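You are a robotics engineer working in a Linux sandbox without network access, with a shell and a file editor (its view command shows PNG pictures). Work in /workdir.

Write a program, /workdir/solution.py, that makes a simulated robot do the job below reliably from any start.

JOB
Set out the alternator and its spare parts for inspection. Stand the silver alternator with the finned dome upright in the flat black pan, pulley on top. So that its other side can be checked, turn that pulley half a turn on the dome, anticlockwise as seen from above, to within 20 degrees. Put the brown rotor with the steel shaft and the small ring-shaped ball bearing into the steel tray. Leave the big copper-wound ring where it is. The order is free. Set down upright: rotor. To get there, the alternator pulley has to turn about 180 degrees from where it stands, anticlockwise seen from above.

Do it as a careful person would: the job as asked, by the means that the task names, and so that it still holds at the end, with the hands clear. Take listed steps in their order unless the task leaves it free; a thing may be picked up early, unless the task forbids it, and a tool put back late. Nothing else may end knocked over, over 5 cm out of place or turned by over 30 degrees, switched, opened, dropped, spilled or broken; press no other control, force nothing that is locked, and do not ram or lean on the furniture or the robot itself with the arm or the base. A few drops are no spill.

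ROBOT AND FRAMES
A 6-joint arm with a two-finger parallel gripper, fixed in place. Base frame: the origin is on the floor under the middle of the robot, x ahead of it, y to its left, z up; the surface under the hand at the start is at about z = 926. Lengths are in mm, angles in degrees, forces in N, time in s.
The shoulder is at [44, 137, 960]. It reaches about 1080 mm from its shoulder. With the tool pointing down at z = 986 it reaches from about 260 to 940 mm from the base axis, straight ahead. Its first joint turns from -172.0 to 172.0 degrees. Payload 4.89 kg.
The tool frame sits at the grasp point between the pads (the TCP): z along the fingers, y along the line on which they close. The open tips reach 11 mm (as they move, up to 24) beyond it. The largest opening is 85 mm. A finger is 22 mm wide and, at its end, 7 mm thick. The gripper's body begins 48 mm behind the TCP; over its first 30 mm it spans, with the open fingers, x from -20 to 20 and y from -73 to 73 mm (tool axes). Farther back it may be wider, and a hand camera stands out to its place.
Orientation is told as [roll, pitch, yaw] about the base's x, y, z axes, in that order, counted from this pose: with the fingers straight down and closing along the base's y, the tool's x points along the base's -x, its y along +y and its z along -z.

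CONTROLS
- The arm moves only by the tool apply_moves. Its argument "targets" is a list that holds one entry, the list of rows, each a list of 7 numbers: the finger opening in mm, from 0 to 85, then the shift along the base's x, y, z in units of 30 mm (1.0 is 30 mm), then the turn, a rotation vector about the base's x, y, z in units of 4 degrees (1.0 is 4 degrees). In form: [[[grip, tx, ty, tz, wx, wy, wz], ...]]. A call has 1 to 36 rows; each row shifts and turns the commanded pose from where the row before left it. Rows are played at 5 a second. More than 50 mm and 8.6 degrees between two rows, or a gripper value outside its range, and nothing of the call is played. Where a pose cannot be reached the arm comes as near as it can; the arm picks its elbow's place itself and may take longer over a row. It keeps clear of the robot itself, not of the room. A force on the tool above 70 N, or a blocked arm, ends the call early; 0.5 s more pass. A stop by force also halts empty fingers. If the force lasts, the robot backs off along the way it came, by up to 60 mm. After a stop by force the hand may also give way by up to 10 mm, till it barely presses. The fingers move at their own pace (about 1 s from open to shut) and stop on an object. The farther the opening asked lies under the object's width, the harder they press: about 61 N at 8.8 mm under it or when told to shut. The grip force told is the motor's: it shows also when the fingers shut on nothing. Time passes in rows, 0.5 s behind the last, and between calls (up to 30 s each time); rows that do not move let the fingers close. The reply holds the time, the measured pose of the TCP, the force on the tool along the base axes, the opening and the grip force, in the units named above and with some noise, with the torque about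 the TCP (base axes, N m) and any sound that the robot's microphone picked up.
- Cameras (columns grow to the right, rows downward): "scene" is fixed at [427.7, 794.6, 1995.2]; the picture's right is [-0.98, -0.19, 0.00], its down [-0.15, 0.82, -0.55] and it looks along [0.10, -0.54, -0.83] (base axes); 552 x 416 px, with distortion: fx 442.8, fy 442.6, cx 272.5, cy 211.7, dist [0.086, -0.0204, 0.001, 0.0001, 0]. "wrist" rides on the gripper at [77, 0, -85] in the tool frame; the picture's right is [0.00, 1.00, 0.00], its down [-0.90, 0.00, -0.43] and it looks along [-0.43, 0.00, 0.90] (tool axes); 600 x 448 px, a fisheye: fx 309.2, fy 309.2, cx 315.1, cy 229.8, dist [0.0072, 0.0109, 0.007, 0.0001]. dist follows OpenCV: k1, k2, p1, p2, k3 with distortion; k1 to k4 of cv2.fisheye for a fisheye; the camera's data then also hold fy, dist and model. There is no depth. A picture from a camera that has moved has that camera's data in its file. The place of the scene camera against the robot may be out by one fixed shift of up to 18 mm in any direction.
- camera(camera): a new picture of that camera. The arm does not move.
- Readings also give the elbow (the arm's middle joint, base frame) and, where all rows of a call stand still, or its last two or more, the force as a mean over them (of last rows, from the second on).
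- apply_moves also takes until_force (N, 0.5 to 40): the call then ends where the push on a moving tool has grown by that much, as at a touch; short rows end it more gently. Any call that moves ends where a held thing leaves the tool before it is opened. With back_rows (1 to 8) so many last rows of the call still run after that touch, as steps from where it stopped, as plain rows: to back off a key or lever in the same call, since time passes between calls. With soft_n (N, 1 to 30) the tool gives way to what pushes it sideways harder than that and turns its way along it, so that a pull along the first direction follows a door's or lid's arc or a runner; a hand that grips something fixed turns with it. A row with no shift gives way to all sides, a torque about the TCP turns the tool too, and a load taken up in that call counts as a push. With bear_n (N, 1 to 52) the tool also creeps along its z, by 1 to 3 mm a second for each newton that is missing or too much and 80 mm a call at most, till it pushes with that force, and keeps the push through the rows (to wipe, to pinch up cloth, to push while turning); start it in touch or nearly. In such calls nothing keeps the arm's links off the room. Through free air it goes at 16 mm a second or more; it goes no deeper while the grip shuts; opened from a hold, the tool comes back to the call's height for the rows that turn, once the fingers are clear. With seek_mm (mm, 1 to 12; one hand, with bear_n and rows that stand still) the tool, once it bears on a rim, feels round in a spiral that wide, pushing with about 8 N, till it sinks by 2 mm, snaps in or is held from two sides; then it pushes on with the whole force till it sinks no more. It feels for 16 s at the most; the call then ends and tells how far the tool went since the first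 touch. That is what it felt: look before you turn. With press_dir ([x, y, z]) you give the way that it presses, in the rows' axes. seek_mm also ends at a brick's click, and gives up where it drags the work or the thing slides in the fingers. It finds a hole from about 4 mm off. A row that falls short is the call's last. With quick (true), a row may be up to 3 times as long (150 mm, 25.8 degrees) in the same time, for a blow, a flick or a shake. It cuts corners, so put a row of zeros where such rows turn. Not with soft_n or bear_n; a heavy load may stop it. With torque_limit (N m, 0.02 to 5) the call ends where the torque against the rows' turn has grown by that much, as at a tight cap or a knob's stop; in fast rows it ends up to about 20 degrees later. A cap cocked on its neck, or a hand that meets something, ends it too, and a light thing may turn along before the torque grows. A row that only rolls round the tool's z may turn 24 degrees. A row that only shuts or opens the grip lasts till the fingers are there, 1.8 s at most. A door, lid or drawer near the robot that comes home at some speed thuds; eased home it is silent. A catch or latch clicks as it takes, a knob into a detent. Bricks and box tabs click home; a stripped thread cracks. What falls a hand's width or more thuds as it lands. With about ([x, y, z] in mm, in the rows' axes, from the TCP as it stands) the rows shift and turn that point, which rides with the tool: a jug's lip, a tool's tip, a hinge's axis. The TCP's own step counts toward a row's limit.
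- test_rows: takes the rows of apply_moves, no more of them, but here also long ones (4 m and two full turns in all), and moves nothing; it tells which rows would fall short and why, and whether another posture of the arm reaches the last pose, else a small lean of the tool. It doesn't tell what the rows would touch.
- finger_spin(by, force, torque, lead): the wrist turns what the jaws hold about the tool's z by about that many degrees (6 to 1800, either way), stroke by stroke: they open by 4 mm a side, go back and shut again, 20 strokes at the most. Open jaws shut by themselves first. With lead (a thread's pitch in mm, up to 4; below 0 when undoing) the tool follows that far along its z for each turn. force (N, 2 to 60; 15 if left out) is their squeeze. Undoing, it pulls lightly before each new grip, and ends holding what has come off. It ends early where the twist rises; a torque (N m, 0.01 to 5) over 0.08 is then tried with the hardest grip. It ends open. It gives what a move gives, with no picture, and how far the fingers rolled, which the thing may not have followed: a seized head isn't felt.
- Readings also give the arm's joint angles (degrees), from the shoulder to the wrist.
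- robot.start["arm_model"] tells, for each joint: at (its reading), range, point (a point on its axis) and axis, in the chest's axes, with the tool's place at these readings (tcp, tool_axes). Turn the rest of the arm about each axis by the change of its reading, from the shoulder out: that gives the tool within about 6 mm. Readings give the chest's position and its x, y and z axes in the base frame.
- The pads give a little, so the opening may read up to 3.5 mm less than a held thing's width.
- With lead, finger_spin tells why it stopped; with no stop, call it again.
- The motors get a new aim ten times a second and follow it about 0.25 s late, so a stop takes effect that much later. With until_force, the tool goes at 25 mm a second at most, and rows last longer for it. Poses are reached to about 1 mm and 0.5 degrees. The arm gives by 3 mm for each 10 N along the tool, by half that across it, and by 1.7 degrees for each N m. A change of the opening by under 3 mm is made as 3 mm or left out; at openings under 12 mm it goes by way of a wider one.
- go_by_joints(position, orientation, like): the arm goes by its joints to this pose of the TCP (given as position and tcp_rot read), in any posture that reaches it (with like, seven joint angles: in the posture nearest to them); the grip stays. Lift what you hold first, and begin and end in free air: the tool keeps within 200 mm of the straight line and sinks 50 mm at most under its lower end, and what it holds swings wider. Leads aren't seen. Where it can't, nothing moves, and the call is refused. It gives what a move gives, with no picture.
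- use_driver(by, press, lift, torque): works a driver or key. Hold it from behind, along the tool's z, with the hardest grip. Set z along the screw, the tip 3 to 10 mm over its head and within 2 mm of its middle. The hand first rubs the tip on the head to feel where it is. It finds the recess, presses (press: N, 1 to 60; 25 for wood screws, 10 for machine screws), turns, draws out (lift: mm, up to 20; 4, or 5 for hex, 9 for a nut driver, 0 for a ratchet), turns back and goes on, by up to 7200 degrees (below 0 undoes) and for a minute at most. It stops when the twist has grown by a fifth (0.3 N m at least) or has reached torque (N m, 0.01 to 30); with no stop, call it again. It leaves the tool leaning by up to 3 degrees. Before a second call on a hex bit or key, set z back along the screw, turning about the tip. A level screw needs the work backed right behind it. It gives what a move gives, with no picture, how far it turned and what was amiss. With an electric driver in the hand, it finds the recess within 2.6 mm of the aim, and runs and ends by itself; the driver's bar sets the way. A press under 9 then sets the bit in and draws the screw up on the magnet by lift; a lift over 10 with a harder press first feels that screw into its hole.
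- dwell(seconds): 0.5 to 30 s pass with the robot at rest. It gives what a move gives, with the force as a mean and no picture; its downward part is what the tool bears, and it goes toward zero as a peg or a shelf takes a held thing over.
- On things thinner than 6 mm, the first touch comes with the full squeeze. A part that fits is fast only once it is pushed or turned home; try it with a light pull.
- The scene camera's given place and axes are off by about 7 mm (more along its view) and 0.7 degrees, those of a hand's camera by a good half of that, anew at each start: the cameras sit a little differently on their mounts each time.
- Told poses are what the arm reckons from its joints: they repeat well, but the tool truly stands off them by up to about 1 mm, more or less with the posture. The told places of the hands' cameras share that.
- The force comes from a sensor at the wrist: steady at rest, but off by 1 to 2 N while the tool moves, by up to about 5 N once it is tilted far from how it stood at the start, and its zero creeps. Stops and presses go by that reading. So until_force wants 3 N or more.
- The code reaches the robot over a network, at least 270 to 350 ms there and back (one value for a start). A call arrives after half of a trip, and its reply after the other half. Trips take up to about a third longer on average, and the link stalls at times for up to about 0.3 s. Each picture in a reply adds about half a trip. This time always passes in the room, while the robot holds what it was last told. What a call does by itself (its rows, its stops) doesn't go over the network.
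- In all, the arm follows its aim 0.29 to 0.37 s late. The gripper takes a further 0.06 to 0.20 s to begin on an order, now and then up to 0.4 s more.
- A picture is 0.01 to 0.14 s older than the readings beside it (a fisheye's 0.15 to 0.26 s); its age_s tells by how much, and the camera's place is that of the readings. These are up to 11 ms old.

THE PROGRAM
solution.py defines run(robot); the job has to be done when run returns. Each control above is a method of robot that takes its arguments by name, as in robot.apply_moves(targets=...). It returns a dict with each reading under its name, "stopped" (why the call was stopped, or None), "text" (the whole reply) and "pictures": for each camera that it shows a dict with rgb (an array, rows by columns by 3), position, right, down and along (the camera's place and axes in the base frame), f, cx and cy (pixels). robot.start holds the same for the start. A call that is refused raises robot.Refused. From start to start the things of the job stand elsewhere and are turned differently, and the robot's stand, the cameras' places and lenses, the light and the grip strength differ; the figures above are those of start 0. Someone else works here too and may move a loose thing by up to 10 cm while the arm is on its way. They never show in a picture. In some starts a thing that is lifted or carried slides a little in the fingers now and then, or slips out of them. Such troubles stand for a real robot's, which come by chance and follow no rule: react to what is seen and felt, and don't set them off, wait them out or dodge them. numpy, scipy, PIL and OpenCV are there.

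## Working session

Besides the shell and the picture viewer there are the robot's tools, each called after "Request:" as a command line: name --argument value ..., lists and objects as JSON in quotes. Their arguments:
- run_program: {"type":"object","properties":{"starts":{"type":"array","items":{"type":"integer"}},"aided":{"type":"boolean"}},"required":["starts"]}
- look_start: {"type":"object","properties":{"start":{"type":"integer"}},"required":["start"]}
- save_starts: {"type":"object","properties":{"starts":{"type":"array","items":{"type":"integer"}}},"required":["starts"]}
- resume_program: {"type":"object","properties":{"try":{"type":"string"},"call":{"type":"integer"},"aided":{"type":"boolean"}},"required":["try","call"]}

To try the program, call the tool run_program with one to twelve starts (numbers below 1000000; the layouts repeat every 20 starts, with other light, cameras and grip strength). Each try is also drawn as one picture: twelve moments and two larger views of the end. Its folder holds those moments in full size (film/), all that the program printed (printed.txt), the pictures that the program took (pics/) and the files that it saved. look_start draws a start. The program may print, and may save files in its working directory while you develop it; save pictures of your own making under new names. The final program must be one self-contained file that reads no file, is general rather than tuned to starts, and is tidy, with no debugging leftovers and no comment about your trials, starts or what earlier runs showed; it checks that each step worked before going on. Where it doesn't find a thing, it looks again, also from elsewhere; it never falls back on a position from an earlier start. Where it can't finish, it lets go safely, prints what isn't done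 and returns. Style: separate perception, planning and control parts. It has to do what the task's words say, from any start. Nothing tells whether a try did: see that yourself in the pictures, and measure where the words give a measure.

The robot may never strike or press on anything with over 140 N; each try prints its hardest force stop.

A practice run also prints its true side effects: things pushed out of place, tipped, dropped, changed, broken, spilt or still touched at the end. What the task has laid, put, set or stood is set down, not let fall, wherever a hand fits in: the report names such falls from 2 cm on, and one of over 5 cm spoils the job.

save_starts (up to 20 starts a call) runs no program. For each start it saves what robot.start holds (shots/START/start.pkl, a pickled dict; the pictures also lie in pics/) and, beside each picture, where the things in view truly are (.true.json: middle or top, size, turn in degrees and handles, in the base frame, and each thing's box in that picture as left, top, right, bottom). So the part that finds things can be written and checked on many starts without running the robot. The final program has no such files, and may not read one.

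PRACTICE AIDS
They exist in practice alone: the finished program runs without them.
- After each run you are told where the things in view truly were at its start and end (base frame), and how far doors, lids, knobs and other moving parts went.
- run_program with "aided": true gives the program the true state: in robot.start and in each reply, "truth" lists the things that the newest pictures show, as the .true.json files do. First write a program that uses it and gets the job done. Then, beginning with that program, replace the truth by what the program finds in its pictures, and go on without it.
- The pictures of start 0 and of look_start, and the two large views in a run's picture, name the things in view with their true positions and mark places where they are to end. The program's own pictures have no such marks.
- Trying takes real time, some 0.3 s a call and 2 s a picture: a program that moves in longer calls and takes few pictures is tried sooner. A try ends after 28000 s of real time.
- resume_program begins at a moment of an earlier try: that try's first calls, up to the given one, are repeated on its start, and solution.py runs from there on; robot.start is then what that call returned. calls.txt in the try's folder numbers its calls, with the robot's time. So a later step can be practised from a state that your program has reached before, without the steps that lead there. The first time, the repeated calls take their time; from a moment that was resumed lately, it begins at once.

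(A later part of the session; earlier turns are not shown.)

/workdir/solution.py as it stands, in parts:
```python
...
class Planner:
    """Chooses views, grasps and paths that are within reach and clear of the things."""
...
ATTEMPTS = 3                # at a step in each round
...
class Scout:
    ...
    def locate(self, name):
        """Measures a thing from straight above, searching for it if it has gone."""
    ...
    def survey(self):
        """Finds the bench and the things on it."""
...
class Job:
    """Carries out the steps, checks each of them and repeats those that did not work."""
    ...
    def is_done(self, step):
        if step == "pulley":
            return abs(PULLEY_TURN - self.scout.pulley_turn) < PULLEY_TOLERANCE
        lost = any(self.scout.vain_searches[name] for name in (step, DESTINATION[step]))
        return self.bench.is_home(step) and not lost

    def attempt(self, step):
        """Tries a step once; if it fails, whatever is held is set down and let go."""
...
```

```bash
cd /workdir && cat dev/p0_common.py dev/p3_control.py && cat dev/build.sh dev/scen.py dev/scen1.py
```

```text
"""Sets out an alternator and its spare parts for inspection.

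The bearing and the rotor go into the steel tray, the same side up as they lie. The alternator
is stood in the black pan and its pulley is turned half a turn anticlockwise on the dome.
Lengths are in mm, angles in degrees and forces in N, all in the robot's base frame.
"""
from collections import namedtuple
from contextlib import suppress
from dataclasses import dataclass, field, replace
from itertools import product

import cv2
import numpy as np
from scipy import ndimage
from scipy.spatial.transform import Rotation, Slerp

# ======================================================================================
# Geometry and the model of the bench
# ======================================================================================

UP = np.array([0.0, 0.0, 1.0])
NOMINAL_BENCH = 926.0       # as specified; the true height is found by touch
FULL_OPENING = 85.0
PAD_HALF_WIDTH = 11.0
CLOSED_TIP = 24.0           # how far the shut fingers stand beyond the TCP
FLOOR_THICKNESS = 4.0       # of the pan and the tray
WALL_THICKNESS = 6.0
PULLEY_TOP = 158.0
ROTOR_RADIUS = 44.5
ROTOR_TIPPED = 36.0         # its pitch when it rests on one end of its shaft

Pose = namedtuple("Pose", "position axes")
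Place = namedtuple("Place", "xy yaw pitch", defaults=[0.0])
# An upright prism on a rectangle (half sides) that is grown by a radius.
Prism = namedtuple("Prism", "half radius height")

SHAPES = {
    "alternator": [Prism((0, 0), 67, 128), Prism((78, 0), 14, 122), Prism((0, 0), 30, PULLEY_TOP)],
    "rotor": [Prism((28, ROTOR_RADIUS), 0, 2 * ROTOR_RADIUS), Prism((75, 10), 0, 54)],
    "bearing": [Prism((0, 0), 24, 13)],
    "stator": [Prism((0, 0), 65, 62)],
    "pan": [Prism((200, 140), 0, 30)],
    "tray": [Prism((120, 80), 0, 40)],
}
CLUTTER = Prism((0, 0), 6, 33)
CONTAINERS = ("pan", "tray")
DESTINATION = {"bearing": "tray", "rotor": "tray", "alternator": "pan"}


def wrap(angle, period=360.0):
    return (angle + period / 2) % period - period / 2


def direction(angle):
    angle = np.radians(angle)
    return np.stack([np.cos(angle), np.sin(angle)], -1)


def bearing_of(xy):
    return np.degrees(np.arctan2(xy[..., 1], xy[..., 0]))


def turned(xy, angle):
    xy = np.asarray(xy, float)
    return xy[..., :1] * direction(angle) + xy[..., 1:] * direction(angle + 90)


def at_height(xy, z):
    xy = np.asarray(xy, float)
    return np.stack(np.broadcast_arrays(xy[..., 0], xy[..., 1], z), -1)


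def length(vectors):
    return np.sqrt(np.einsum("...i,...i", vectors, vectors))


def combinations(*ranges):
    return [grid.ravel() for grid in np.meshgrid(*ranges, indexing="ij")]


def corner_distance(a, b):
    """Signed distance from a square corner, given those from its two sides."""
    return np.hypot(np.maximum(a, 0), np.maximum(b, 0)) + np.minimum(np.maximum(a, b), 0)


def outline_distance(prism, place, xy):
    """Signed distance in plan from the outline of a prism."""
    over = np.abs(turned(xy - place.xy, -place.yaw)) - prism.half
    return corner_distance(over[..., 0], over[..., 1]) - prism.radius


def room_inside(name, place, container, container_place):
    """Gap in plan between a thing and the container's nearest wall; negative if it juts out."""
    offset = np.abs(turned(place.xy - container_place.xy, -container_place.yaw))
    along = np.abs(direction(place.yaw - container_place.yaw))
    extent = np.max([p.half[0] * along + p.half[1] * along[..., ::-1] + p.radius
                     for p in SHAPES[name]], 0)
    return (np.array(SHAPES[container][0].half) - WALL_THICKNESS - offset - extent).min(-1)


@dataclass
class Bench:
    """What is known of the bench: its height and edge, the named things and small clutter."""
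    height: float = NOMINAL_BENCH
    places: dict = field(default_factory=dict)
    clutter: np.ndarray = field(default_factory=lambda: np.zeros((0, 2)))
    corners: np.ndarray = None
    unsettled: set = field(default_factory=set)     # lifted, but not yet set down where they belong
    blocked: list = field(default_factory=list)     # spots where a set-down met something

    def knows(self, *names):
        return all(name in self.places for name in names)

    def inset(self, xy):
        """How far inside the bench's edge these spots lie."""
        if self.corners is None:
            return np.full(np.shape(xy)[:-1], np.inf)
        edges = np.roll(self.corners, -1, 0) - self.corners
        inward = turned(edges, 90) / length(edges)[:, None]
        return (xy @ inward.T - (self.corners * inward).sum(-1)).min(-1)

    def is_over(self, name, xy):
        return self.knows(name) and outline_distance(SHAPES[name][0], self.places[name], xy) < 0

    def ground(self, xy):
        """Height of the surface that a part rests on at this spot."""
        return self.height + FLOOR_THICKNESS * any(self.is_over(name, xy) for name in CONTAINERS)

    def foot(self, name):
        return self.height if name in CONTAINERS else self.ground(self.places[name].xy)

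    def is_home(self, name):
        container = DESTINATION[name]
        if not self.knows(name, container) or name in self.unsettled or self.places[name].pitch:
            return False
        return room_inside(name, self.places[name], container, self.places[container]) > -4

    def perch(self):
        """The direction across the pan's rim if the alternator may have fallen onto it."""
        if "alternator" not in self.unsettled:
            return None
        spots = self.places["alternator"].xy + np.array([(0, 0), (1, 0), (0, 1)])
        distance = outline_distance(SHAPES["pan"][0], self.places["pan"], spots)
        return bearing_of(distance[1:] - distance[0]) if abs(distance[0]) < 110 else None


class Setback(Exception):
    """A step did not work out; it may be tried again."""


# ======================================================================================
# Control
# ======================================================================================

ROWS_PER_SECOND = 5
MAX_ROWS = 36
SHIFT_UNIT = 30.0
TURN_UNIT = 4.0
FINGERS_DOWN = np.diag([-1.0, 1.0, -1.0])


class Arm:
    """Plays tool paths as rows and keeps track of the commanded and the measured pose."""

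    def __init__(self, robot):
        self.robot = robot
        self.opening = FULL_OPENING
        self._read(robot.start)
        self.aim = self.pose

    def _read(self, reply):
        turn = Rotation.from_euler("xyz", reply["tcp_rot"], degrees=True)
        self.pose = Pose(np.array(reply["position"], float), turn.as_matrix() @ FINGERS_DOWN)
        self.heading = bearing_of(self.pose.axes[:, 0])
        self.joints = np.delete(np.array(reply["joint angles"], float), 2)
        self.force = np.array(reply.get("mean force", reply["contact_force"]), float)
        self.width = reply["width"]
        self.stopped = reply["stopped"]
        self.fell_short = "out of reach" in reply.get("text", "")

    def _play(self, steps, **limits):
        rows = [[float(self.opening)] + [float(value) for value in step] for step in steps]
        self._read(self.robot.apply_moves(targets=[rows], **limits))

    def follow(self, path, speed=230.0, spin=40.0, **limits):
        """Runs through an array of poses with eased ends. Tells whether it got to the last."""
        points = np.vstack([self.aim.position, path.position])
        turns = Rotation.from_matrix(np.concatenate([[self.aim.axes], path.axes]))
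        seconds = np.maximum(length(np.diff(points, axis=0)) / speed,
                             np.degrees((turns[1:] * turns[:-1].inv()).magnitude()) / spin)
        clock = np.concatenate([[0], np.cumsum(seconds * ROWS_PER_SECOND + 1e-6)])
        easing = 1 if "until_force" in limits else 4
        calls = int(np.ceil(clock[-1] / (MAX_ROWS - easing - 2)))
        span = clock[-1] / calls
        count = int(np.ceil(span)) + easing - 1
        pace = np.minimum(np.minimum(np.arange(count), np.arange(count)[::-1]) + 1, easing)
        for call in range(calls):
            ticks = span * (call + np.concatenate([[0], np.cumsum(pace)]) / pace.sum())
            ticks = np.minimum(ticks, clock[-1])
            way = np.stack([np.interp(ticks, clock, column) for column in points.T], -1)
            facing = Slerp(clock, turns)(ticks)
            spins = (facing[1:] * facing[:-1].inv()).as_rotvec(degrees=True)
            self._play(np.hstack([np.diff(way, axis=0) / SHIFT_UNIT, spins / TURN_UNIT]), **limits)
            if self.stopped or self.fell_short:
                self.aim = self.pose
                return False
            self.aim = Pose(way[-1], facing[-1].as_matrix())
        return True

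    def move(self, pose, **options):
        """Goes to a pose in a straight line."""
        return self.follow(Pose(pose.position[None], pose.axes[None]), **options)

    def set_fingers(self, opening):
        self.opening = opening
        self.settle()

    def settle(self):
        """Stands still for a moment, which also gives a mean reading of the force."""
        self._play(np.zeros((3, 6)))
        if length(self.force) < 6:      # the arm gives under a load
            self.aim = self.pose


#!/bin/bash
# usage: build.sh out [addons...]
cd /workdir; out=$1; shift
cat dev/p0_common.py dev/p1_perception.py dev/p2_planning.py dev/p3_control.py $(ls dev/p4_job.py 2>/dev/null) "$@" > $out

# ---- scenarios (development only)
LAY = {(390,358):0,(461,-856):1,(417,383):2,(399,-810):3,(446,-912):4,(441,318):5,(510,-862):6,(665,-675):7}
def layout_id(spy):
    c = spy.T['alternator']['centre'][:2]
    return min(ALTS, key=lambda s: length(np.subtract(ALTS[s], c)))
def push_rotor(job, r, rel):
    job.scout.locate('rotor'); P = job.planner; p = job.bench.places['rotor']; b = P.kinematics.base[:2]
    out = bearing_of(p.xy - b); h = out + wrap(p.yaw - out, 180); sh = np.linspace(0, 1, 21)
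    g = Grasp(p.xy + sh[:, None] * (b + r * direction(out) - p.xy), h + sh * (out + rel - h), 40)
    job.take_hold('shaft', Grasp(g.xy[0], g.heading[0], g.lean), squeeze=9)
    job.arm.follow(P.grasp_pose('shaft', g, job.bench.height), speed=25, spin=12, until_force=30)
    job.withdraw(60); job.bench.places['rotor'] = Place(g.xy[-1], g.heading[-1])
def let_fall(job, name, inside):
    def deliver(grasp):
        if job.held != name: return Job.deliver(job, grasp)
        P = job.planner; goal = P.drop(name, grasp)[0]; path = P.carry(name, grasp, goal); c = DESTINATION[name]
        off = grasp.xy - path.position[0, :2]
        k = np.argmax(outline_distance(SHAPES[c][0], job.bench.places[c], path.position[:, :2] + off) < -inside) + 1
        job.arm.move(Pose(path.position[0], path.axes[0]), speed=60)
        job.arm.follow(Pose(path.position[:k], path.axes[:k]), speed=110)
        job.arm.set_fingers(85); job.arm.width = 0
        del job.deliver
        raise Setback('TEST FALL')
    job.deliver = deliver
def scenario_work(self):
    spy = self.arm.robot; what, *args = SCEN[layout_id(spy)]
    print('SCENARIO', what, args)
    self.scout.survey()
    if what == 'far': push_rotor(self, *args); steps = ['rotor']
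    if what == 'middle':
        P = self.planner
        def drop(name, pick):
            g, c = Planner.drop(P, name, pick)
            return (g._replace(xy=self.bench.places['tray'].xy + args[0]) if g else g), c
        P.drop = drop; self.attempt('bearing')
        if not self.is_done('bearing'): self.attempt('bearing')
        del P.drop; steps = ['rotor']
    if what == 'fall':
        let_fall(self, *args); steps = {'rotor': ['bearing', 'rotor'], 'bearing': ['bearing'], 'alternator': ['alternator', 'pulley']}[args[0]]
    for step, _ in product(steps, range(6)):
        if not self.is_done(step): self.attempt(step)
Job.work = scenario_work
ALTS = {0: [390.0, 358.0], 2: [417.0, 383.0], 5: [441.0, 318.0], 1: [461.0, -856.0], 3: [399.0, -810.0], 4: [446.0, -912.0], 6: [510.0, -862.0], 7: [665.0, -675.0], 10: [931.0, -578.0], 12: [684.0, -838.0], 14: [613.0, -798.0], 17: [345.0, -871.0], 19: [586.0, -852.0], 11: [448.0, -760.0], 13: [484.0, -765.0], 15: [104.0, -958.0], 16: [558.0, -845.0], 18: [646.0, -810.0], 8: [480.0, 565.0], 9: [351.0, -898.0]}
SCEN = {4:('far',1040,-14), 14:('far',1010,-14), 1:('fall','rotor',-15), 7:('fall','alternator',20), 3:('fall','rotor',15), 6:('fall','alternator',-25), 9:('fall','bearing',6), 11:('fall','bearing',-5), 19:('fall','rotor',45)}
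```

```bash
cd /workdir && cat dev/p1_perception.py
```

```text
# ======================================================================================
# Perception
# ======================================================================================

Sighting = namedtuple("Sighting", "place score")
# How a thing shows from afar: a ring of one material at some height, with paint around it.
Look = namedtuple("Look", "material height ring surround period")
LOOKS = {
    "stator": Look("copper", 60, (46, 62), (85, 110), 0),
    "pan": Look("dark", 15, (0, 130), (200, 290), 180),
    "tray": Look("sheet", 40, (0, 66), (125, 175), 180),
    "alternator": Look("steel", 110, (0, 55), (85, 125), 180),
    "rotor": Look("copper", 45, (0, 32), (65, 95), 180),
    "bearing": Look("unpainted", 10, (14, 22), (29, 38), 0),
}


def ramp(value, low, high):
    return np.clip((value - low) / (high - low), 0, 1)


def circle(radius, count=32):
    return radius * direction(np.arange(count) * 360.0 / count)


def rectangle(half):
    ring = circle(1.0, 24)
    return half * ring / np.abs(ring).max(-1, keepdims=True)


def square_grid(half, step):
    ticks = np.arange(-round(half / step), round(half / step) + 1) * float(step)
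    return np.stack(np.meshgrid(ticks, ticks), -1)


def ring_mean(plan, ring, step):
    radius = length(square_grid(ring[1] + step, step))
    kernel = ramp(radius, ring[1] + step / 2, ring[1] - step / 2)
    if ring[0]:
        kernel *= ramp(radius, ring[0] - step / 2, ring[0] + step / 2)
    return cv2.filter2D(np.nan_to_num(plan), -1, kernel / kernel.sum(),
                        borderType=cv2.BORDER_CONSTANT)


def peaks(score, grid, spacing, count):
    """The points of the grid with the highest scores, at least `spacing` apart."""
    score, found = score.copy(), []
    while len(found) < count and score.max() > 0.01:
        found.append(grid[np.unravel_index(score.argmax(), score.shape)])
        score[length(grid - found[-1]) < spacing] = 0
    return found


class Picture:
    """A picture with its camera, split into layers that tell how much a pixel shows a material."""

    def __init__(self, data, shift=(0.0, 0.0, 0.0)):
        self.data = data
        self.position = np.array(data["position"], float) + shift
        self.axes = np.array([data["right"], data["down"], data["along"]], float)
        red, green, blue = cv2.split(cv2.GaussianBlur(np.float32(data["rgb"]), (0, 0), 0.7))
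        painted = (blue > 2 * red) & (blue > 1.3 * green) & (blue > 90)
        level = float(np.median(blue[painted])) if painted.mean() > 0.02 else 200.0
        paint = ramp((blue - red) / level, 0.12, 0.5)
        copper = ramp((red - blue) / (red + blue + 25), 0.2, 0.4)
        dark = ramp(np.maximum(red, blue) / level, 0.45, 0.25) * (1 - copper)
        steel = (1 - paint) * (1 - copper) * (1 - dark)
        detail = cv2.GaussianBlur(np.abs(red - cv2.GaussianBlur(red, (0, 0), 1.5)), (0, 0), 2)
        self.layers = {"paint": paint, "unpainted": 1 - paint, "copper": copper, "dark": dark,
                       "steel": steel, "sheet": steel * ramp(detail / level, 0.035, 0.012),
                       "brown": copper + dark, "red": red / level, "blue": blue / level}
        self.usable = np.ones(red.shape, np.uint8)

    def pixels(self, points):
        seen = (points - self.position) @ self.axes.T
        k = self.data["dist"]
        aside = length(seen[..., :2]) + 1e-9
        if self.data["model"] == "fisheye":
            angle = np.arctan2(aside, seen[..., 2])
            bent = angle * np.polyval([k[3], k[2], k[1], k[0], 1], angle ** 2)
            x, y = seen[..., 0] * bent / aside, seen[..., 1] * bent / aside
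            outside = angle > 1.08
        else:
            outside = aside > 1.4 * seen[..., 2]
            a, b = np.moveaxis(seen[..., :2] / np.maximum(seen[..., 2:], 1), -1, 0)
            r2 = a * a + b * b
            gain = np.polyval([k[4], k[1], k[0], 1], r2)
            x = a * gain + 2 * k[2] * a * b + k[3] * (r2 + 2 * a * a)
            y = b * gain + 2 * k[3] * a * b + k[2] * (r2 + 2 * b * b)
        data = self.data
        found = np.stack([data["f"] * x + data["cx"], data["fy"] * y + data["cy"]], -1)
        return np.where(outside[..., None], -10.0, found)

    def sample(self, layer, points):
        """A layer's values where these points appear; NaN where they cannot be seen."""
        where = np.float32(self.pixels(points)).reshape(-1, points.shape[-2], 2)
        image = np.where(self.usable, self.layers[layer], np.float32(np.nan))
        values = cv2.remap(image, where, None, cv2.INTER_LINEAR, borderValue=np.nan)
        return values.reshape(points.shape[:-1])

    def hide(self, points, margin=1):
        """Leaves out the part of the picture that the hull of these points covers."""
        where = self.pixels(points).reshape(-1, 2)
        where = where[(where != -10.0).any(-1)]
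        if len(where):
            hull = cv2.convexHull(np.int32(np.round(where)))
            cv2.fillConvexPoly(self.usable, hull, 0)
            cv2.polylines(self.usable, [hull], True, 0, 2 * margin)

    def cast(self, points, z):
        """Where the lines of sight through these points meet the level z."""
        rays = points - self.position
        return self.position[:2] + rays[..., :2] * (z - self.position[2]) / rays[..., 2:]


def convex_parts(name):
    """A thing's visible form as convex sets of points, from the middle of its foot."""
    def upright(outline, *heights):
        return np.vstack([at_height(outline, z) for z in heights])

    def lying(radius, *ends):
        return upright(circle(radius), *ends)[:, ::-1] + ROTOR_RADIUS * UP

    if name == "alternator":
        return [upright(circle(63), 0, 97), upright(circle(29), 128, PULLEY_TOP),
                np.vstack([upright(circle(65), 97), upright(circle(32), 128)]),
                upright(rectangle((90, 12)), 88, 114)]
    if name == "rotor":
        return [lying(43, -26, 26), lying(7.5, -75, 75)]
    if name == "rotor windings":
        return [lying(41, -25, 25), lying(9.5, -62, -40)]
    prism = SHAPES[name][0]
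    if name == "tray":      # its outer walls mirror the bench, so only the opening stands out
        return [upright(rectangle(prism.half), prism.height)]
    outline = circle(prism.radius) if prism.radius else rectangle(prism.half)
    return [upright(outline, 0, prism.height)]


def placed_parts(name, place, foot):
    axes = Rotation.from_euler("yz", (-place.pitch, place.yaw), degrees=True).as_matrix()
    origin = at_height(place.xy, foot) + ROTOR_RADIUS * (UP - axes[:, 2])
    return [origin + part @ axes.T for part in convex_parts(name)]


def solid_parts(name, place, foot):
    """The placed parts of a thing, including what does not stand out from the bench."""
    parts = placed_parts(name, place, foot)
    if name == "tray":
        return [np.vstack([parts[0], at_height(parts[0][:, :2], foot)])]
    return parts


def hand_parts(opening):
    """Convex sets of points in the tool frame that cover what the camera sees of the gripper."""
    tip, pad = tip_reach(opening), opening / 2
    boxes = [((-12, 12), (pad - 0.5, pad + 9), (tip - 40, tip + 0.5)),
             ((-12, 12), (pad, pad + 13), (tip - 40, tip - 8)),
             ((-20, 20), (pad - 4, pad + 32), (tip - 60, tip - 36)),
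             ((-20, 20), (pad / 2, pad + 34), (-80, tip - 50)),
             ((-20, 24), (0, 45), (-80, -50))]
    boxes = [np.stack(combinations(*(np.linspace(*ends, 5) for ends in box)), -1) for box in boxes]
    return boxes + [box * (1, -1, 1) for box in boxes]


def silhouette(picture, name, place, foot, level, count=64):
    """Points and outward normals along a thing's silhouette, cast onto a level."""
    hulls = []
    for part in placed_parts(name, place, foot):
        corners = cv2.convexHull(np.float32(picture.cast(part, level) - place.xy))
        corners = cv2.approxPolyDP(corners, 0.02, True)[:, 0]
        edges = np.roll(corners, -1, 0) - corners
        hulls.append((corners, edges, edges[:, ::-1] * (1, -1) / length(edges)[:, None]))
    spacing = sum(length(edges).sum() for _, edges, _ in hulls) / count
    points, normals = [], []
    for corners, edges, outward in hulls:
        run = np.concatenate([[0], np.cumsum(length(edges))])
        index = np.interp(np.arange(spacing / 2, run[-1] - 1e-3, spacing), run, np.arange(len(run)))
        edge = index.astype(int)
        along = corners[edge] + (index - edge)[:, None] * edges[edge]
        free = np.all([((along[:, None] - c) * n).sum(-1).max(1) > -0.1 for c, _, n in hulls], 0)
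        points.append(along[free])
        normals.append(outward[edge][free])
    return place.xy + np.vstack(points), np.vstack(normals)


def edge_steps(picture, layer, outline, level, shifts, band):
    """How much a layer falls from inside to outside at each point of a shifted outline."""
    points, normals = outline
    here, outward, along = (picture.pixels(at_height(points + offset, level))
                            for offset in (0, normals, turned(normals, 90)))
    a, b = outward - here, along - here
    pixel = length(b) / np.maximum(np.abs(a[:, 0] * b[:, 1] - a[:, 1] * b[:, 0]), 1e-3)
    across = np.maximum(band, 2 * pixel)[:, None] * normals
    inner, outer = (picture.sample(layer, at_height(points + shifts + offset, level))
                    for offset in (-across, across))
    return np.nan_to_num(inner - outer)


def fit_outline(picture, cues, guess, foot, height, reach, swing):
    """Shifts and turns a thing's silhouette until it lies on the edge of its material.

    `cues` pairs forms with layers. The score is the share of the outline that shows such an edge.
    """
    level, best = foot + height, Sighting(guess, 0.0)
    pixel = length(picture.position - at_height(guess.xy, level)) / picture.data["f"]
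    turn_step = min(15.0, swing / 2)
    while reach > pixel:
        step, centre = reach / 5, best.place
        shifts = square_grid(reach, step).reshape(-1, 1, 2)
        turns = np.arange(-swing, swing + 1e-6, turn_step) if swing else np.zeros(1)
        options = []
        for yaw in centre.yaw + turns:
            place, score = centre._replace(yaw=yaw), 0.0
            for form, layer in cues:
                outline = silhouette(picture, form, place, foot, level)
                score = score + edge_steps(picture, layer, outline, level, shifts, step).mean(-1)
            place = place._replace(xy=centre.xy + shifts[score.argmax(), 0])
            options.append(Sighting(place, score.max()))
        best = max(options, key=lambda option: option.score)
        reach, swing, turn_step = reach / 2.2, turn_step, turn_step / 2
    return best


def enclosure(picture, name, place, foot):
    """How well paint borders a thing's silhouette all round; one or two sides count for little."""
    level = foot + LOOKS[name].height
    outline = silhouette(picture, name, place, foot, level, 128)
    steps = edge_steps(picture, "unpainted", outline, level, 0.0, LOOKS[name].ring[1] / 7)
    facing = (direction(place.yaw + np.arange(0, 360, 90)) @ outline[1].T).clip(0) ** 2
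    return np.sort(facing @ steps / facing.sum(1)) @ (0.25, 0.45, 0.2, 0.1)


def find_bench(picture, height, centre, reach):
    """The corners of the bench top: the hull of the largest painted area in plan."""
    grid = centre + square_grid(reach, 8)
    painted = np.uint8(picture.sample("paint", at_height(grid, height)) > 0.8)
    painted = cv2.morphologyEx(painted, cv2.MORPH_OPEN, np.ones((5, 5), np.uint8))
    labels, count = ndimage.label(painted * (length(grid - centre) < reach))
    if not count:
        return None
    largest = 1 + np.bincount(labels.ravel())[1:].argmax()
    return cv2.convexHull(np.float32(grid[labels == largest]))[:, 0]


def spot_candidates(picture, name, bench, centre, reach, count=6):
    """Rough places where a thing may stand on the painted bench, the likeliest first."""
    look = LOOKS[name]
    step = look.ring[1] / 8
    grid = centre + square_grid(reach + look.surround[1], step)
    plane = at_height(grid, bench.height + look.height)
    paint = picture.sample("paint", plane)
    material = ring_mean(picture.sample(look.material, plane), look.ring, step)
    if name == "bearing":
        material *= 0.5 + ramp(ring_mean(paint, (0, 7), step) - (1 - material), 0, 0.5)
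    visible = ring_mean(np.float32(np.isfinite(paint)), look.surround, step)
    surround = ring_mean(paint, look.surround, step).clip(0) / np.maximum(visible, 0.5)
    likely = material ** 2 * surround * (length(grid - centre) < reach)
    likely[likely > 0.01] *= bench.inset(grid[likely > 0.01]) > -20
    found = []
    for xy in peaks(likely, grid, 1.5 * look.ring[1], count):
        place, _ = fit_outline(picture, [(name, "unpainted")], Place(xy, 0.0), bench.height,
                               look.height, 0.6 * look.ring[1], look.period / 2)
        cell = np.unravel_index(length(grid - place.xy).argmin(), material.shape)
        score = enclosure(picture, name, place, bench.height) * material[cell]
        found.append(Sighting(place, score * np.sqrt(surround[cell])))
    return sorted(found, key=lambda sighting: -sighting.score)


def find_dark_ring(picture, layer, rings, level, centre, reach):
    """The best match for a dark ring between two brighter ones, given as ranges of radii."""
    def contrast(around, half, step):
        grid = around + square_grid(half + rings[2][1], step)
        plan = np.log(picture.sample(layer, at_height(grid, level)) + 0.1)
        inner, middle, outer = (ring_mean(plan, ring, step) for ring in rings)
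        whole = ring_mean(np.float32(np.isnan(plan)), (0, rings[2][1]), step) < 0.01
        return (np.minimum(inner, outer) - middle) * whole * (length(grid - around) < half), grid

    best = Sighting(Place(centre, 0.0), 0.0)
    for rough in peaks(*contrast(centre, reach, 1.0), 15, 6):
        for xy in peaks(*contrast(rough, 2.0, 0.25), 15, 1):
            spokes = np.array([at_height(xy + circle(np.mean(ring)), level) for ring in rings])
            inner, middle, outer = np.log(picture.sample(layer, spokes) + 0.1)
            score = np.mean(np.minimum(inner, outer) - middle > 0.08)
            if score > best.score:
                best = Sighting(Place(xy, 0.0), score)
    return best


def measure_bearing(picture, centre, foot, reach):
    """By its dark seal between bright races or, if these look dull, against what it lies on."""
    for layer, rings, height in (("red", ((12.5, 14.5), (16.5, 19), (21, 23)), 13),
                                 ("blue", ((5, 11), (13, 23), (25, 31)), 9)):
        found = find_dark_ring(picture, layer, rings, foot + height, centre, reach)
        if found.score > 0.6:
            return found.place
    return None


def bearing_peeps_out(picture, place, foot):
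    """Tells if the bearing, which may be partly covered or in shade, still lies at its place."""
    seal, around = (picture.sample("blue", at_height(place.xy + circle(radius), foot + 13))
                    for radius in (18, 29))
    contrast = np.log((around + 0.1) / (seal + 0.1))
    contrast = contrast[np.isfinite(contrast)]
    return len(contrast) >= 8 and np.mean(contrast > 0.1) > 0.7


def measure_alternator(picture, centre, foot, reach):
    """Its axis, from the recess around the pulley's nut, and its yaw, from the two ears."""
    rings = ((0, 8), (10.5, 14), (17, 26))
    found = find_dark_ring(picture, "red", rings, foot + PULLEY_TOP, centre, reach)
    xy = found.place.xy
    dome = picture.sample("steel", at_height(xy + circle(45), foot + 112))
    if found.score * np.nan_to_num(dome).mean() ** 2 < 0.52:
        return None
    yaws = np.arange(360.0)
    along, across = combinations(np.arange(73, 87, 2.0), np.arange(-3, 4, 1.5))

    def strip(offset):
        points = turned(np.stack([along, across + offset], -1), yaws[:, None])
        return picture.sample("red", at_height(xy + points, foot + 106)).mean(-1)

    ear = np.nan_to_num(np.minimum(strip(8) - strip(18), strip(-8) - strip(-18))).clip(0)
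    both = ndimage.gaussian_filter1d(ear[:180] + ear[180:], 2, mode="wrap")
    return Place(xy, yaws[both.argmax()])


def measure_nut(picture, place, foot):
    """The angle of the pulley's hexagon nut against the ears, which repeats every 60 degrees."""
    angles = np.arange(0, 360, 3.0)
    spokes = np.arange(8.0, 10.6, 0.5)[:, None, None] * direction(place.yaw + angles)
    shade = np.nan_to_num(picture.sample("red", at_height(place.xy + spokes, foot + PULLEY_TOP)))
    return np.degrees(np.angle(shade.mean(0) @ np.exp(6j * np.radians(angles)))) / 6


def tipped_pitch(picture, place, foot):
    """The pitch of a tipped rotor: its drum shows a dim face toward the raised end."""
    spots = turned(np.stack(combinations((25, -25), np.r_[-30:-14, 15:31]), -1), place.yaw)
    shade = picture.sample("red", at_height(place.xy + spots, foot + 60))
    ahead, behind = np.nan_to_num(shade).reshape(2, -1).mean(1)
    return ROTOR_TIPPED if ahead < behind else -ROTOR_TIPPED


def measure_rotor(picture, centre, foot, reach):
    """By its silhouette, lying level or, if that fits clearly better, tipped."""
    step = 3.0
    grid = centre + square_grid(reach + 90, step)
    copper = picture.sample("copper", at_height(grid, foot + ROTOR_RADIUS))
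    likely = ring_mean(copper, (0, 40), step) - ring_mean(copper, (65, 85), step)
    cues = [("rotor windings", "copper"), ("rotor windings", "brown"), ("rotor", "unpainted")]
    found = [fit_outline(picture, cues, Place(xy, 0.0, pitch), foot, ROTOR_RADIUS, 20, 180)
             for xy in peaks((likely - 0.06) * (length(grid - centre) < reach), grid, 60, 2)
             for pitch in (0.0, ROTOR_TIPPED, -ROTOR_TIPPED)]
    scores = [score * (0.88 if place.pitch else 1) for place, score in found]
    if max(scores, default=0) < 0.45:
        return None
    place = found[np.argmax(scores)].place
    return place._replace(pitch=tipped_pitch(picture, place, foot)) if place.pitch else place


def fit_container(picture, name, guess, foot, reach):
    cues = [(name, "unpainted"), (name, "dark" if name == "pan" else "unpainted")]
    return fit_outline(picture, cues, guess, foot, LOOKS[name].height, reach, 0.3 * reach)


def measure_container(picture, name, guess, foot, reach):
    place, _ = fit_container(picture, name, guess, foot, reach)
    floor = place.xy + turned(0.7 * rectangle(SHAPES[name][0].half), place.yaw)
    material = picture.sample("dark" if name == "pan" else "steel", at_height(floor, foot))
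    found = np.nan_to_num(material).mean() > 0.3 and enclosure(picture, name, place, foot) > 0.33
    return place if found else None


def measure(picture, name, bench, guess, reach):
    """A thing's exact place from a close picture, or None if it is not near the guess."""
    close_up = {"bearing": measure_bearing, "rotor": measure_rotor,
                "alternator": measure_alternator}
    if name in close_up:
        foot = bench.ground(guess.xy)
        place = close_up[name](picture, guess.xy, foot, reach)
        if place and bench.ground(place.xy) != foot:
            place = close_up[name](picture, place.xy, bench.ground(place.xy), 15)
        if not place and name == "bearing" and bench.is_home(name):
            known = bench.places[name]
            place = known if bearing_peeps_out(picture, known, bench.foot(name)) else None
        if place and name == "alternator":      # the bearing in the tray looks much like the pulley
            behind = picture.cast(at_height(place.xy, foot + PULLEY_TOP), foot)
            place = None if bench.is_over("tray", behind) else place
        return place
    if name in CONTAINERS:
        return measure_container(picture, name, guess, bench.height, reach)
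    found = spot_candidates(picture, name, bench, guess.xy, reach, count=2)
    return found[0].place if found and found[0].score > 0.25 else None


def find_clutter(picture, bench, centre, reach):
    """Spots on the bench that something small and dark stands on; hide the named things first."""
    grid = centre + square_grid(reach, 3)
    plane = at_height(grid, bench.height + 20)
    dark = np.uint8(picture.sample("dark", plane) * picture.sample("unpainted", plane) > 0.5)
    dark = cv2.morphologyEx(dark, cv2.MORPH_OPEN, np.ones((3, 3), np.uint8))
    spots = grid[::3, ::3][dark[::3, ::3] > 0]
    return spots[(length(spots - centre) < reach) & (bench.inset(spots) > 25)]


def find_bare_spots(picture, bench, centre, reach):
    """Spots with nothing but paint for a hand's breadth around them."""
    grid = centre + square_grid(reach, 5)
    paint = picture.sample("paint", at_height(grid, bench.height))
    bare = ndimage.binary_closing(paint > 0.6)
    spots = grid[5 * ndimage.distance_transform_edt(bare) > 55]
    return spots[bench.inset(spots) > 110]


def measure_mount(data, pose, opening):
    """The hand camera's true place in the tool frame, from the light side faces of the pads."""
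    low = np.array([opening / 2 + 1.5, tip_reach(opening) - 37])
    size = np.array([5.0, 34.3])
    sides = [((0, 0.1), (0, 0.9), (1, 0)), ((1, 0.1), (1, 0.9), (-1, 0)),
             ((0.2, 0), (0.8, 0), (0, 1)), ((0.2, 1), (0.8, 1), (0, -2))]
    points = low + size * np.vstack([np.linspace(a, b, 8) for a, b, _ in sides])
    inward = np.repeat([normal for _, _, normal in sides], 8, 0)
    picture, shift = Picture(data), np.zeros(3)
    for step, count, band in ((0.8, 14, 1.0), (0.2, 6, 0.45)):
        pairs = np.insert([points + band * inward, points - band * inward], 0, PAD_HALF_WIDTH, -1)
        pairs = np.concatenate([pairs, pairs * (1, -1, 1)], 1)
        ticks = step * np.arange(-count, count + 1)
        shifts = shift + np.stack(combinations(ticks, ticks, ticks), -1)
        placed = pose.position + (pairs[:, None] - shifts[:, None]) @ pose.axes.T
        inner, outer = (picture.sample("red", side) for side in placed)
        score = np.nan_to_num((inner - outer) / (inner + 0.3)).clip(0).mean(-1)
        shift = shifts[score.argmax()]
    told = (picture.position - pose.position) @ pose.axes
    return told + shift if score.max() > 0.1 else None
```

```bash
cd /workdir && cat > dev/rfirst.py <<'EOF'

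Planner.tray_order = lambda self, joints: ["rotor", "bearing"]
def _work(self):
    self.scout.survey()
    for step, _ in product(["rotor", "bearing"], range(ATTEMPTS)):
        if not self.is_done(step):
            self.attempt(step)
    for name in ("tray", "bearing", "rotor"):
        with suppress(Setback):
            self.scout.locate(name)
Job.work = _work
EOF
dev/build.sh solution.py dev/rfirst.py && python -c "import ast;ast.parse(open('solution.py').read())"
```

```text
(no output)
```

Request:
run_program --starts '[310,0,3,14]' --aided true

```text
start 310: the program ran to its end; ended at 354 s after 155 calls; force stops 0; side effects: none; picture: runs/021_start310/film.png
truly, at the start (base frame, mm): alternator middle [931.0, -578.0, 987.0], turned 31.0 degrees; drip pan top [572.0, -473.0, 927.0], turned -178.0 degrees; alternator pulley middle [931.0, -578.0, 1067.0], turned to -0.0 degrees (shut 0.0, open 360.0); alternator rotor middle [621.0, -207.0, 968.0], turned -98.0 degrees; tray far top [540.0, 86.0, 927.0], turned -92.0 degrees; ball bearing middle [865.0, 102.0, 930.0], turned -95.0 degrees
truly, at the end (base frame, mm): alternator middle [931.0, -578.0, 987.0], turned 31.0 degrees; drip pan top [572.0, -473.0, 927.0], turned -178.0 degrees; alternator pulley middle [931.0, -578.0, 1067.0], turned to -0.0 degrees (shut 0.0, open 360.0); alternator rotor middle [541.0, 124.0, 972.0], turned -131.0 degrees; tray far top [540.0, 86.0, 927.0], turned -92.0 degrees; ball bearing middle [541.0, 21.0, 934.0], turned -104.0 degrees; steel parts tray middle [540.0, 86.0, 943.0], turned -92.0 degrees; relay middle [733.0, 22.0, 939.0], turned -74.0 degrees
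truly, parts that move: alternator pulley turns from 0 (shut) to 360 (open) degrees: -0 at the start, -0 to -0 on the way, -0 at the end
Setback in putting the bearing into the tray: the bearing slipped out of the fingers.
Setback in putting the bearing into the tray: the fingers closed to 0 mm, which is not the bearing.
Setback in putting the bearing into the tray: the bearing slipped out of the fingers.
Setback in putting the bearing into the tray: the bearing slipped out of the fingers.
Not done: standing the alternator in the pan, turning the pulley.

start 0: the program ran to its end; ended at 219 s after 91 calls; force stops 0; side effects: none; picture: runs/021_start0/film.png
truly, at the start (base frame, mm): alternator middle [390.0, 358.0, 990.0], turned -170.0 degrees; drip pan top [912.0, 382.0, 930.0], turned 76.0 degrees; alternator pulley middle [390.0, 358.0, 1069.0], turned to -0.0 degrees (shut 0.0, open 360.0); alternator rotor middle [394.0, 86.0, 970.0], turned 142.0 degrees; tray far top [982.0, -117.0, 930.0], turned -13.0 degrees; ball bearing middle [717.0, -178.0, 933.0], turned -8.0 degrees; stator winding middle [602.0, -51.0, 957.0], turned 94.0 degrees
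truly, at the end (base frame, mm): alternator middle [390.0, 358.0, 990.0], turned -170.0 degrees; drip pan top [912.0, 382.0, 930.0], turned 76.0 degrees; alternator pulley middle [390.0, 358.0, 1069.0], turned to -0.0 degrees (shut 0.0, open 360.0); alternator rotor middle [947.0, -108.0, 974.0], turned 123.0 degrees; ball bearing middle [1047.0, -164.0, 937.0], turned 6.0 degrees; steel parts tray middle [981.0, -119.0, 946.0], turned -14.0 degrees; relay middle [721.0, -102.0, 942.0], turned 114.0 degrees; stator winding middle [602.0, -51.0, 957.0], turned 94.0 degrees; breather pipe middle [826.0, -435.0, 933.0], turned 94.0 degrees
truly, parts that move: alternator pulley turns from 0 (shut) to 360 (open) degrees: -0 at the start, -0 to -0 on the way, -0 at the end
Not done: standing the alternator in the pan, turning the pulley.

start 3: the program ran to its end; ended at 195 s after 91 calls; force stops 0; side effects: none; picture: runs/021_start3/film.png
truly, at the start (base frame, mm): alternator middle [399.0, -810.0, 992.0], turned 127.0 degrees; drip pan top [39.0, -664.0, 932.0], turned 35.0 degrees; alternator pulley middle [399.0, -810.0, 1072.0], turned to -0.0 degrees (shut 0.0, open 360.0); alternator rotor middle [589.0, -719.0, 973.0], turned -5.0 degrees; tray far top [423.0, -297.0, 932.0], turned -84.0 degrees; ball bearing middle [799.0, -496.0, 935.0], turned -108.0 degrees; steel parts tray middle [423.0, -297.0, 948.0], turned -84.0 degrees; drip pan middle [39.0, -664.0, 943.0], turned 35.0 degrees
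truly, at the end (base frame, mm): alternator middle [399.0, -810.0, 992.0], turned 127.0 degrees; drip pan top [39.0, -664.0, 932.0], turned 35.0 degrees; alternator pulley middle [399.0, -810.0, 1072.0], turned to -0.0 degrees (shut 0.0, open 360.0); alternator rotor middle [424.0, -329.0, 977.0], turned -44.0 degrees; ball bearing middle [407.0, -229.0, 939.0], turned -137.0 degrees; steel parts tray middle [423.0, -297.0, 948.0], turned -84.0 degrees; relay middle [622.0, -392.0, 944.0], turned -118.0 degrees; stator winding middle [655.0, -518.0, 959.0], turned -138.0 degrees
truly, parts that move: alternator pulley turns from 0 (shut) to 360 (open) degrees: -0 at the start, -0 to -0 on the way, -0 at the end
Not done: standing the alternator in the pan, turning the pulley.

start 14: the program ran to its end; ended at 222 s after 97 calls; force stops 0; side effects: none; picture: runs/021_start14/film.png
truly, at the start (base frame, mm): alternator middle [613.0, -798.0, 986.0], turned -88.0 degrees; drip pan top [425.0, -386.0, 926.0], turned -137.0 degrees; alternator pulley middle [613.0, -798.0, 1065.0], turned to -0.0 degrees (shut 0.0, open 360.0); alternator rotor middle [706.0, -511.0, 967.0], turned 122.0 degrees; tray far top [679.0, -94.0, 926.0], turned 105.0 degrees; ball bearing middle [1063.0, -386.0, 929.0], turned -121.0 degrees; steel parts tray middle [679.0, -94.0, 942.0], turned 105.0 degrees
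truly, at the end (base frame, mm): alternator middle [613.0, -798.0, 986.0], turned -88.0 degrees; drip pan top [425.0, -386.0, 926.0], turned -137.0 degrees; alternator pulley middle [613.0, -798.0, 1065.0], turned to -0.0 degrees (shut 0.0, open 360.0); alternator rotor middle [689.0, -126.0, 971.0], turned 145.0 degrees; ball bearing middle [665.0, -40.0, 933.0], turned -176.0 degrees; steel parts tray middle [679.0, -94.0, 942.0], turned 105.0 degrees; relay middle [825.0, -238.0, 938.0], turned -114.0 degrees; stator winding middle [866.0, -361.0, 953.0], turned -134.0 degrees; breather pipe middle [1021.0, -69.0, 929.0], turned -134.0 degrees
truly, parts that move: alternator pulley turns from 0 (shut) to 360 (open) degrees: -0 at the start, -0 to -0 on the way, -0 at the end
Not done: standing the alternator in the pan, turning the pulley.
```

```bash
cd /workdir && ls runs/021_start310 runs/021_start310/pics | head -70; sed -n 60,156p runs/021_start310/calls.txt | cut -c1-200
```

```text
runs/021_start310:
calls.txt
film
film.png
pics
printed.txt
solution.py

runs/021_start310/pics:
000_scene.json
000_scene.png
000_wrist.json
000_wrist.png
004_wrist.json
004_wrist.png
015_wrist.json
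015_wrist.png
026_wrist.json
026_wrist.png
030_wrist.json
030_wrist.png
034_wrist.json
034_wrist.png
038_wrist.json
038_wrist.png
042_wrist.json
042_wrist.png
046_wrist.json
046_wrist.png
050_wrist.json
050_wrist.png
054_wrist.json
054_wrist.png
058_wrist.json
058_wrist.png
069_wrist.json
069_wrist.png
078_wrist.json
078_wrist.png
081_wrist.json
081_wrist.png
085_wrist.json
085_wrist.png
089_wrist.json
089_wrist.png
100_wrist.json
100_wrist.png
104_wrist.json
104_wrist.png
107_wrist.json
107_wrist.png
117_wrist.json
117_wrist.png
120_wrist.json
120_wrist.png
124_wrist.json
124_wrist.png
137_wrist.json
137_wrist.png
140_wrist.json
140_wrist.png
143_wrist.json
143_wrist.png
157_wrist.json
157_wrist.png
160_wrist.json
160_wrist.png
164_wrist.json
164_wrist.png
173_wrist.json
60 141.1 s apply_moves
61 141.5 s camera
62 145.7 s apply_moves
63 147.3 s apply_moves
64 147.7 s camera
65 156.8 s apply_moves
66 158.4 s apply_moves
67 158.8 s camera
68 163.2 s apply_moves
69 165.7 s apply_moves
70 168.4 s apply_moves
71 170.1 s apply_moves
72 172.8 s apply_moves
73 175.2 s apply_moves
74 178.4 s apply_moves
75 180.1 s apply_moves
76 180.5 s camera
77 184.6 s apply_moves
78 186.3 s apply_moves
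79 186.7 s camera
80 190.9 s apply_moves
81 192.5 s apply_moves
82 192.9 s camera
83 197.4 s apply_moves
84 199.3 s apply_moves
85 202.2 s apply_moves
86 205.0 s apply_moves
87 207.5 s apply_moves
88 211.0 s apply_moves
89 212.6 s apply_moves
90 213.0 s camera
91 217.1 s apply_moves
92 218.7 s apply_moves
93 219.1 s camera
94 223.2 s apply_moves
95 224.9 s apply_moves
96 225.2 s camera
97 229.4 s apply_moves
98 231.7 s apply_moves
99 233.7 s apply_moves
100 235.3 s apply_moves
101 237.7 s apply_moves
102 239.4 s apply_moves
103 242.0 s apply_moves
104 244.5 s apply_moves
105 247.7 s apply_moves
106 249.3 s apply_moves
107 249.7 s camera
108 254.0 s apply_moves
109 255.6 s apply_moves
110 256.1 s camera
111 260.2 s apply_moves
112 261.9 s apply_moves
113 262.3 s camera
114 266.6 s apply_moves
115 268.9 s apply_moves
116 270.9 s apply_moves
117 272.6 s apply_moves
118 275.2 s apply_moves
119 278.1 s apply_moves
120 279.7 s apply_moves
121 282.4 s apply_moves
122 284.9 s apply_moves
123 287.5 s apply_moves
124 289.2 s apply_moves
125 289.6 s camera
126 293.4 s apply_moves
127 295.0 s apply_moves
128 295.4 s camera
129 299.8 s apply_moves
130 301.5 s apply_moves
131 301.9 s camera
132 306.2 s apply_moves
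133 308.4 s apply_moves
134 310.5 s apply_moves
135 312.2 s apply_moves
136 314.8 s apply_moves
137 317.8 s apply_moves
138 319.5 s apply_moves
139 319.9 s camera
140 324.0 s apply_moves
141 325.4 s apply_moves
142 327.4 s apply_moves
143 329.9 s apply_moves
144 334.1 s apply_moves
145 335.8 s apply_moves
146 336.2 s camera
147 340.1 s apply_moves
148 341.8 s apply_moves
149 342.2 s camera
150 345.5 s apply_moves
151 347.1 s apply_moves
152 347.5 s camera
153 351.5 s apply_moves
154 353.2 s apply_moves
155 353.6 s camera
```

View /workdir/runs/021_start310/film.png

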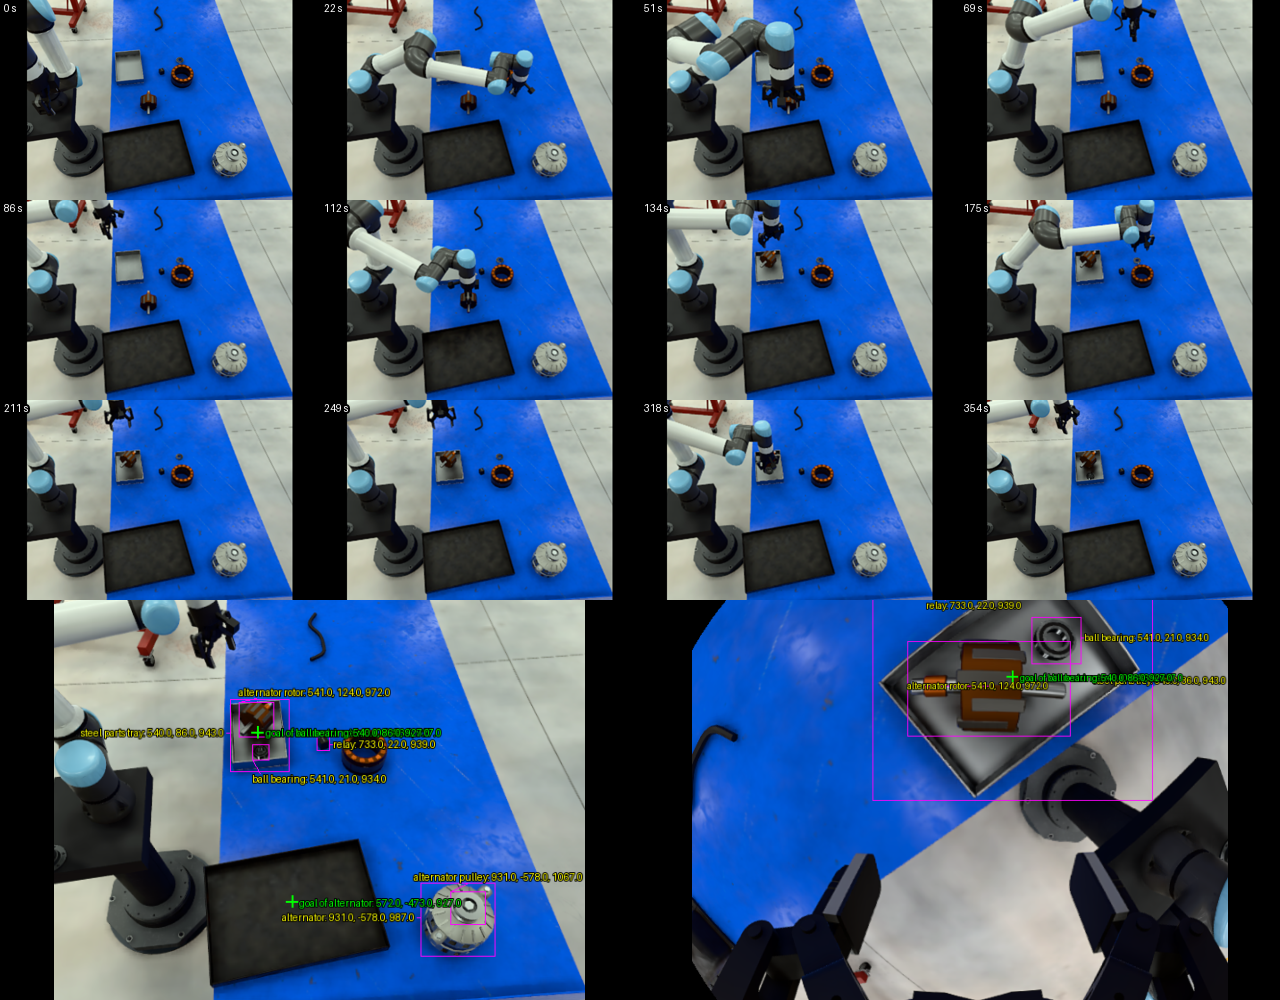

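```bash
cd /workdir && cat dev/dbg.py dev/dbgrun.py; cat > dev/bonly.py <<'EOF'

def _work(self):
    self.scout.survey()
    for step, _ in product(["bearing"], range(ATTEMPTS)):
        if not self.is_done(step):
            self.attempt(step)
Job.work = _work
EOF
dev/build.sh solution.py dev/dbg.py dev/bonly.py dev/dbgrun.py
```

```text
# ---- development add-on
import sys, json, pickle, time, traceback
np.set_printoptions(precision=1, suppress=True, linewidth=200)
class Spy:
    def __init__(s, robot):
        s.r = robot; s.start = robot.start; s.Refused = robot.Refused; s.n = 0; s.T = {}; s.k = 0
        s.f = open('log.txt', 'w', buffering=1); s.note(robot.start)
        for c, p in robot.start['pictures'].items(): s.save(c, p)
    def log(s, *a): print(*a, file=s.f)
    def save(s, c, p):
        cv2.imwrite('v%03d_%s.png' % (s.n, c), p['rgb'][:, :, ::-1])
        pickle.dump(dict(pic={k: v for k, v in p.items() if k != 'rgb'}, truth=dict(s.T), last=s.last), open('v%03d_%s.pkl' % (s.n, c), 'wb'))
    def note(s, d):
        if 'position' in d: s.last = {k: d[k] for k in ('position', 'tcp_rot', 'width', 'joint angles')}
        for t in d.get('truth', []):
            n = t['name']
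            if n in ('drip pan', 'tray far', 'tray near') and 'top' not in t: continue
            o = s.T.get(n); s.T[n] = t
            key = lambda t: [*t.get('centre', t.get('top')), t.get('yaw', 0), t.get('tilt', 0), t.get('now', 0)]
            if o is None or np.abs(np.subtract(key(o), key(t))).max() > 1.01: s.log('      TRUE', n, key(t))
    def __getattr__(s, name):
        def call(**kw):
            d = getattr(s.r, name)(**kw); s.n += 1
            if 'position' in d:
                s.log(s.n, name[:5], len(kw.get('targets', [[]])[0]), {k: v for k, v in kw.items() if k != 'targets'} or '', 't', d['clock'], d['position'], d['tcp_rot'], 'F', d.get('mean force', d['contact_force']), 'T', d['wrist_torque'], 'w', d['width'], d['gripper_force'], (d['stopped'] or '')[:200], [l for l in d['text'].split('\n') if l.split(':')[0] not in KNOWN and not l.startswith('stopped')] or '')
            else: s.log(s.n, name, kw if name == 'camera' else d['text'])
            s.note(d)
            for c, p in d.get('pictures', {}).items(): s.save(c, p)
            return d
        return call
KNOWN = ('clock', 'position', 'tcp_rot', 'contact_force', 'mean force', 'wrist_torque', 'width', 'gripper_force', 'joint angles', 'elbow', "joints allow a turn about the tool's z of", 'chest position', 'chest axes')
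NAMES = {'alternator': 'alternator', 'rotor': 'alternator rotor', 'bearing': 'ball bearing', 'stator': 'stator winding', 'pan': 'drip pan', 'tray': 'tray far'}
def run(robot):
    spy = Spy(robot); job = Job(spy); sc = job.scout
    import builtins
    globals()['print'] = lambda *a, **k: builtins.print(*a, **k) if 'file' in k else (builtins.print('PRINT', *a, file=spy.f), builtins.print(*a))
    def trace(obj, name, show):
        f = getattr(obj, name)
        def g(*a, **k):
            r = f(*a, **k); spy.log('   >>', name, show(a, r)); return r
        setattr(obj, name, g)
    def err(n):
        t = spy.T.get(NAMES[n]); p = job.bench.places[n]
        return (p.xy, round(float(p.yaw), 1)) + (('ERR', p.xy - np.array(t.get('centre', t.get('top')))[:2]) if t else ())
    trace(sc, 'study', lambda a, r: (a[1], r, a[1] and err(a[1]), len(job.bench.clutter), round(float(sc.pulley_turn), 1)))
    trace(sc, 'feel_bench', lambda a, r: (job.bench.height, spy.T.get('alternator', {}).get('foot_top_z'), sc.mounts))
    trace(sc, 'search', lambda a, r: (a, r))
    trace(job, 'container_moved', lambda a, r: r)
    trace(job, 'take_hold', lambda a, r: (a[0], r))
    trace(job.planner, 'transfer', lambda a, r: (a[0], r, pickle.dump((vars(job.bench) | dict(places={k: tuple(v) for k, v in job.bench.places.items()}), job.arm.joints), open('b%03d.pkl' % spy.n, 'wb'))))
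    try: job.run()
    except Exception: spy.log(traceback.format_exc()); raise
```

Request:
run_program --starts '[310,310]' --aided true

```text
start 310: the program ran to its end; ended at 141 s after 61 calls; force stops 0; side effects: none; picture: runs/022_start310/film.png
truly, at the start (base frame, mm): alternator middle [931.0, -578.0, 987.0], turned 31.0 degrees; drip pan top [572.0, -473.0, 927.0], turned -178.0 degrees; alternator pulley middle [931.0, -578.0, 1067.0], turned to -0.0 degrees (shut 0.0, open 360.0); alternator rotor middle [621.0, -207.0, 968.0], turned -98.0 degrees; tray far top [540.0, 86.0, 927.0], turned -92.0 degrees; ball bearing middle [865.0, 102.0, 930.0], turned -95.0 degrees
truly, at the end (base frame, mm): alternator middle [931.0, -578.0, 987.0], turned 31.0 degrees; drip pan top [572.0, -473.0, 927.0], turned -178.0 degrees; alternator pulley middle [931.0, -578.0, 1067.0], turned to -0.0 degrees (shut 0.0, open 360.0); alternator rotor middle [621.0, -207.0, 968.0], turned -98.0 degrees; tray far top [540.0, 86.0, 927.0], turned -92.0 degrees; ball bearing middle [543.0, 156.0, 934.0], turned -154.0 degrees; steel parts tray middle [540.0, 86.0, 943.0], turned -92.0 degrees; relay middle [733.0, 22.0, 939.0], turned -74.0 degrees; stator winding middle [843.0, -46.0, 954.0], turned -94.0 degrees
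truly, parts that move: alternator pulley turns from 0 (shut) to 360 (open) degrees: -0 at the start, -0 to -0 on the way, -0 at the end
Not done: putting the rotor into the tray, standing the alternator in the pan, turning the pulley.
```

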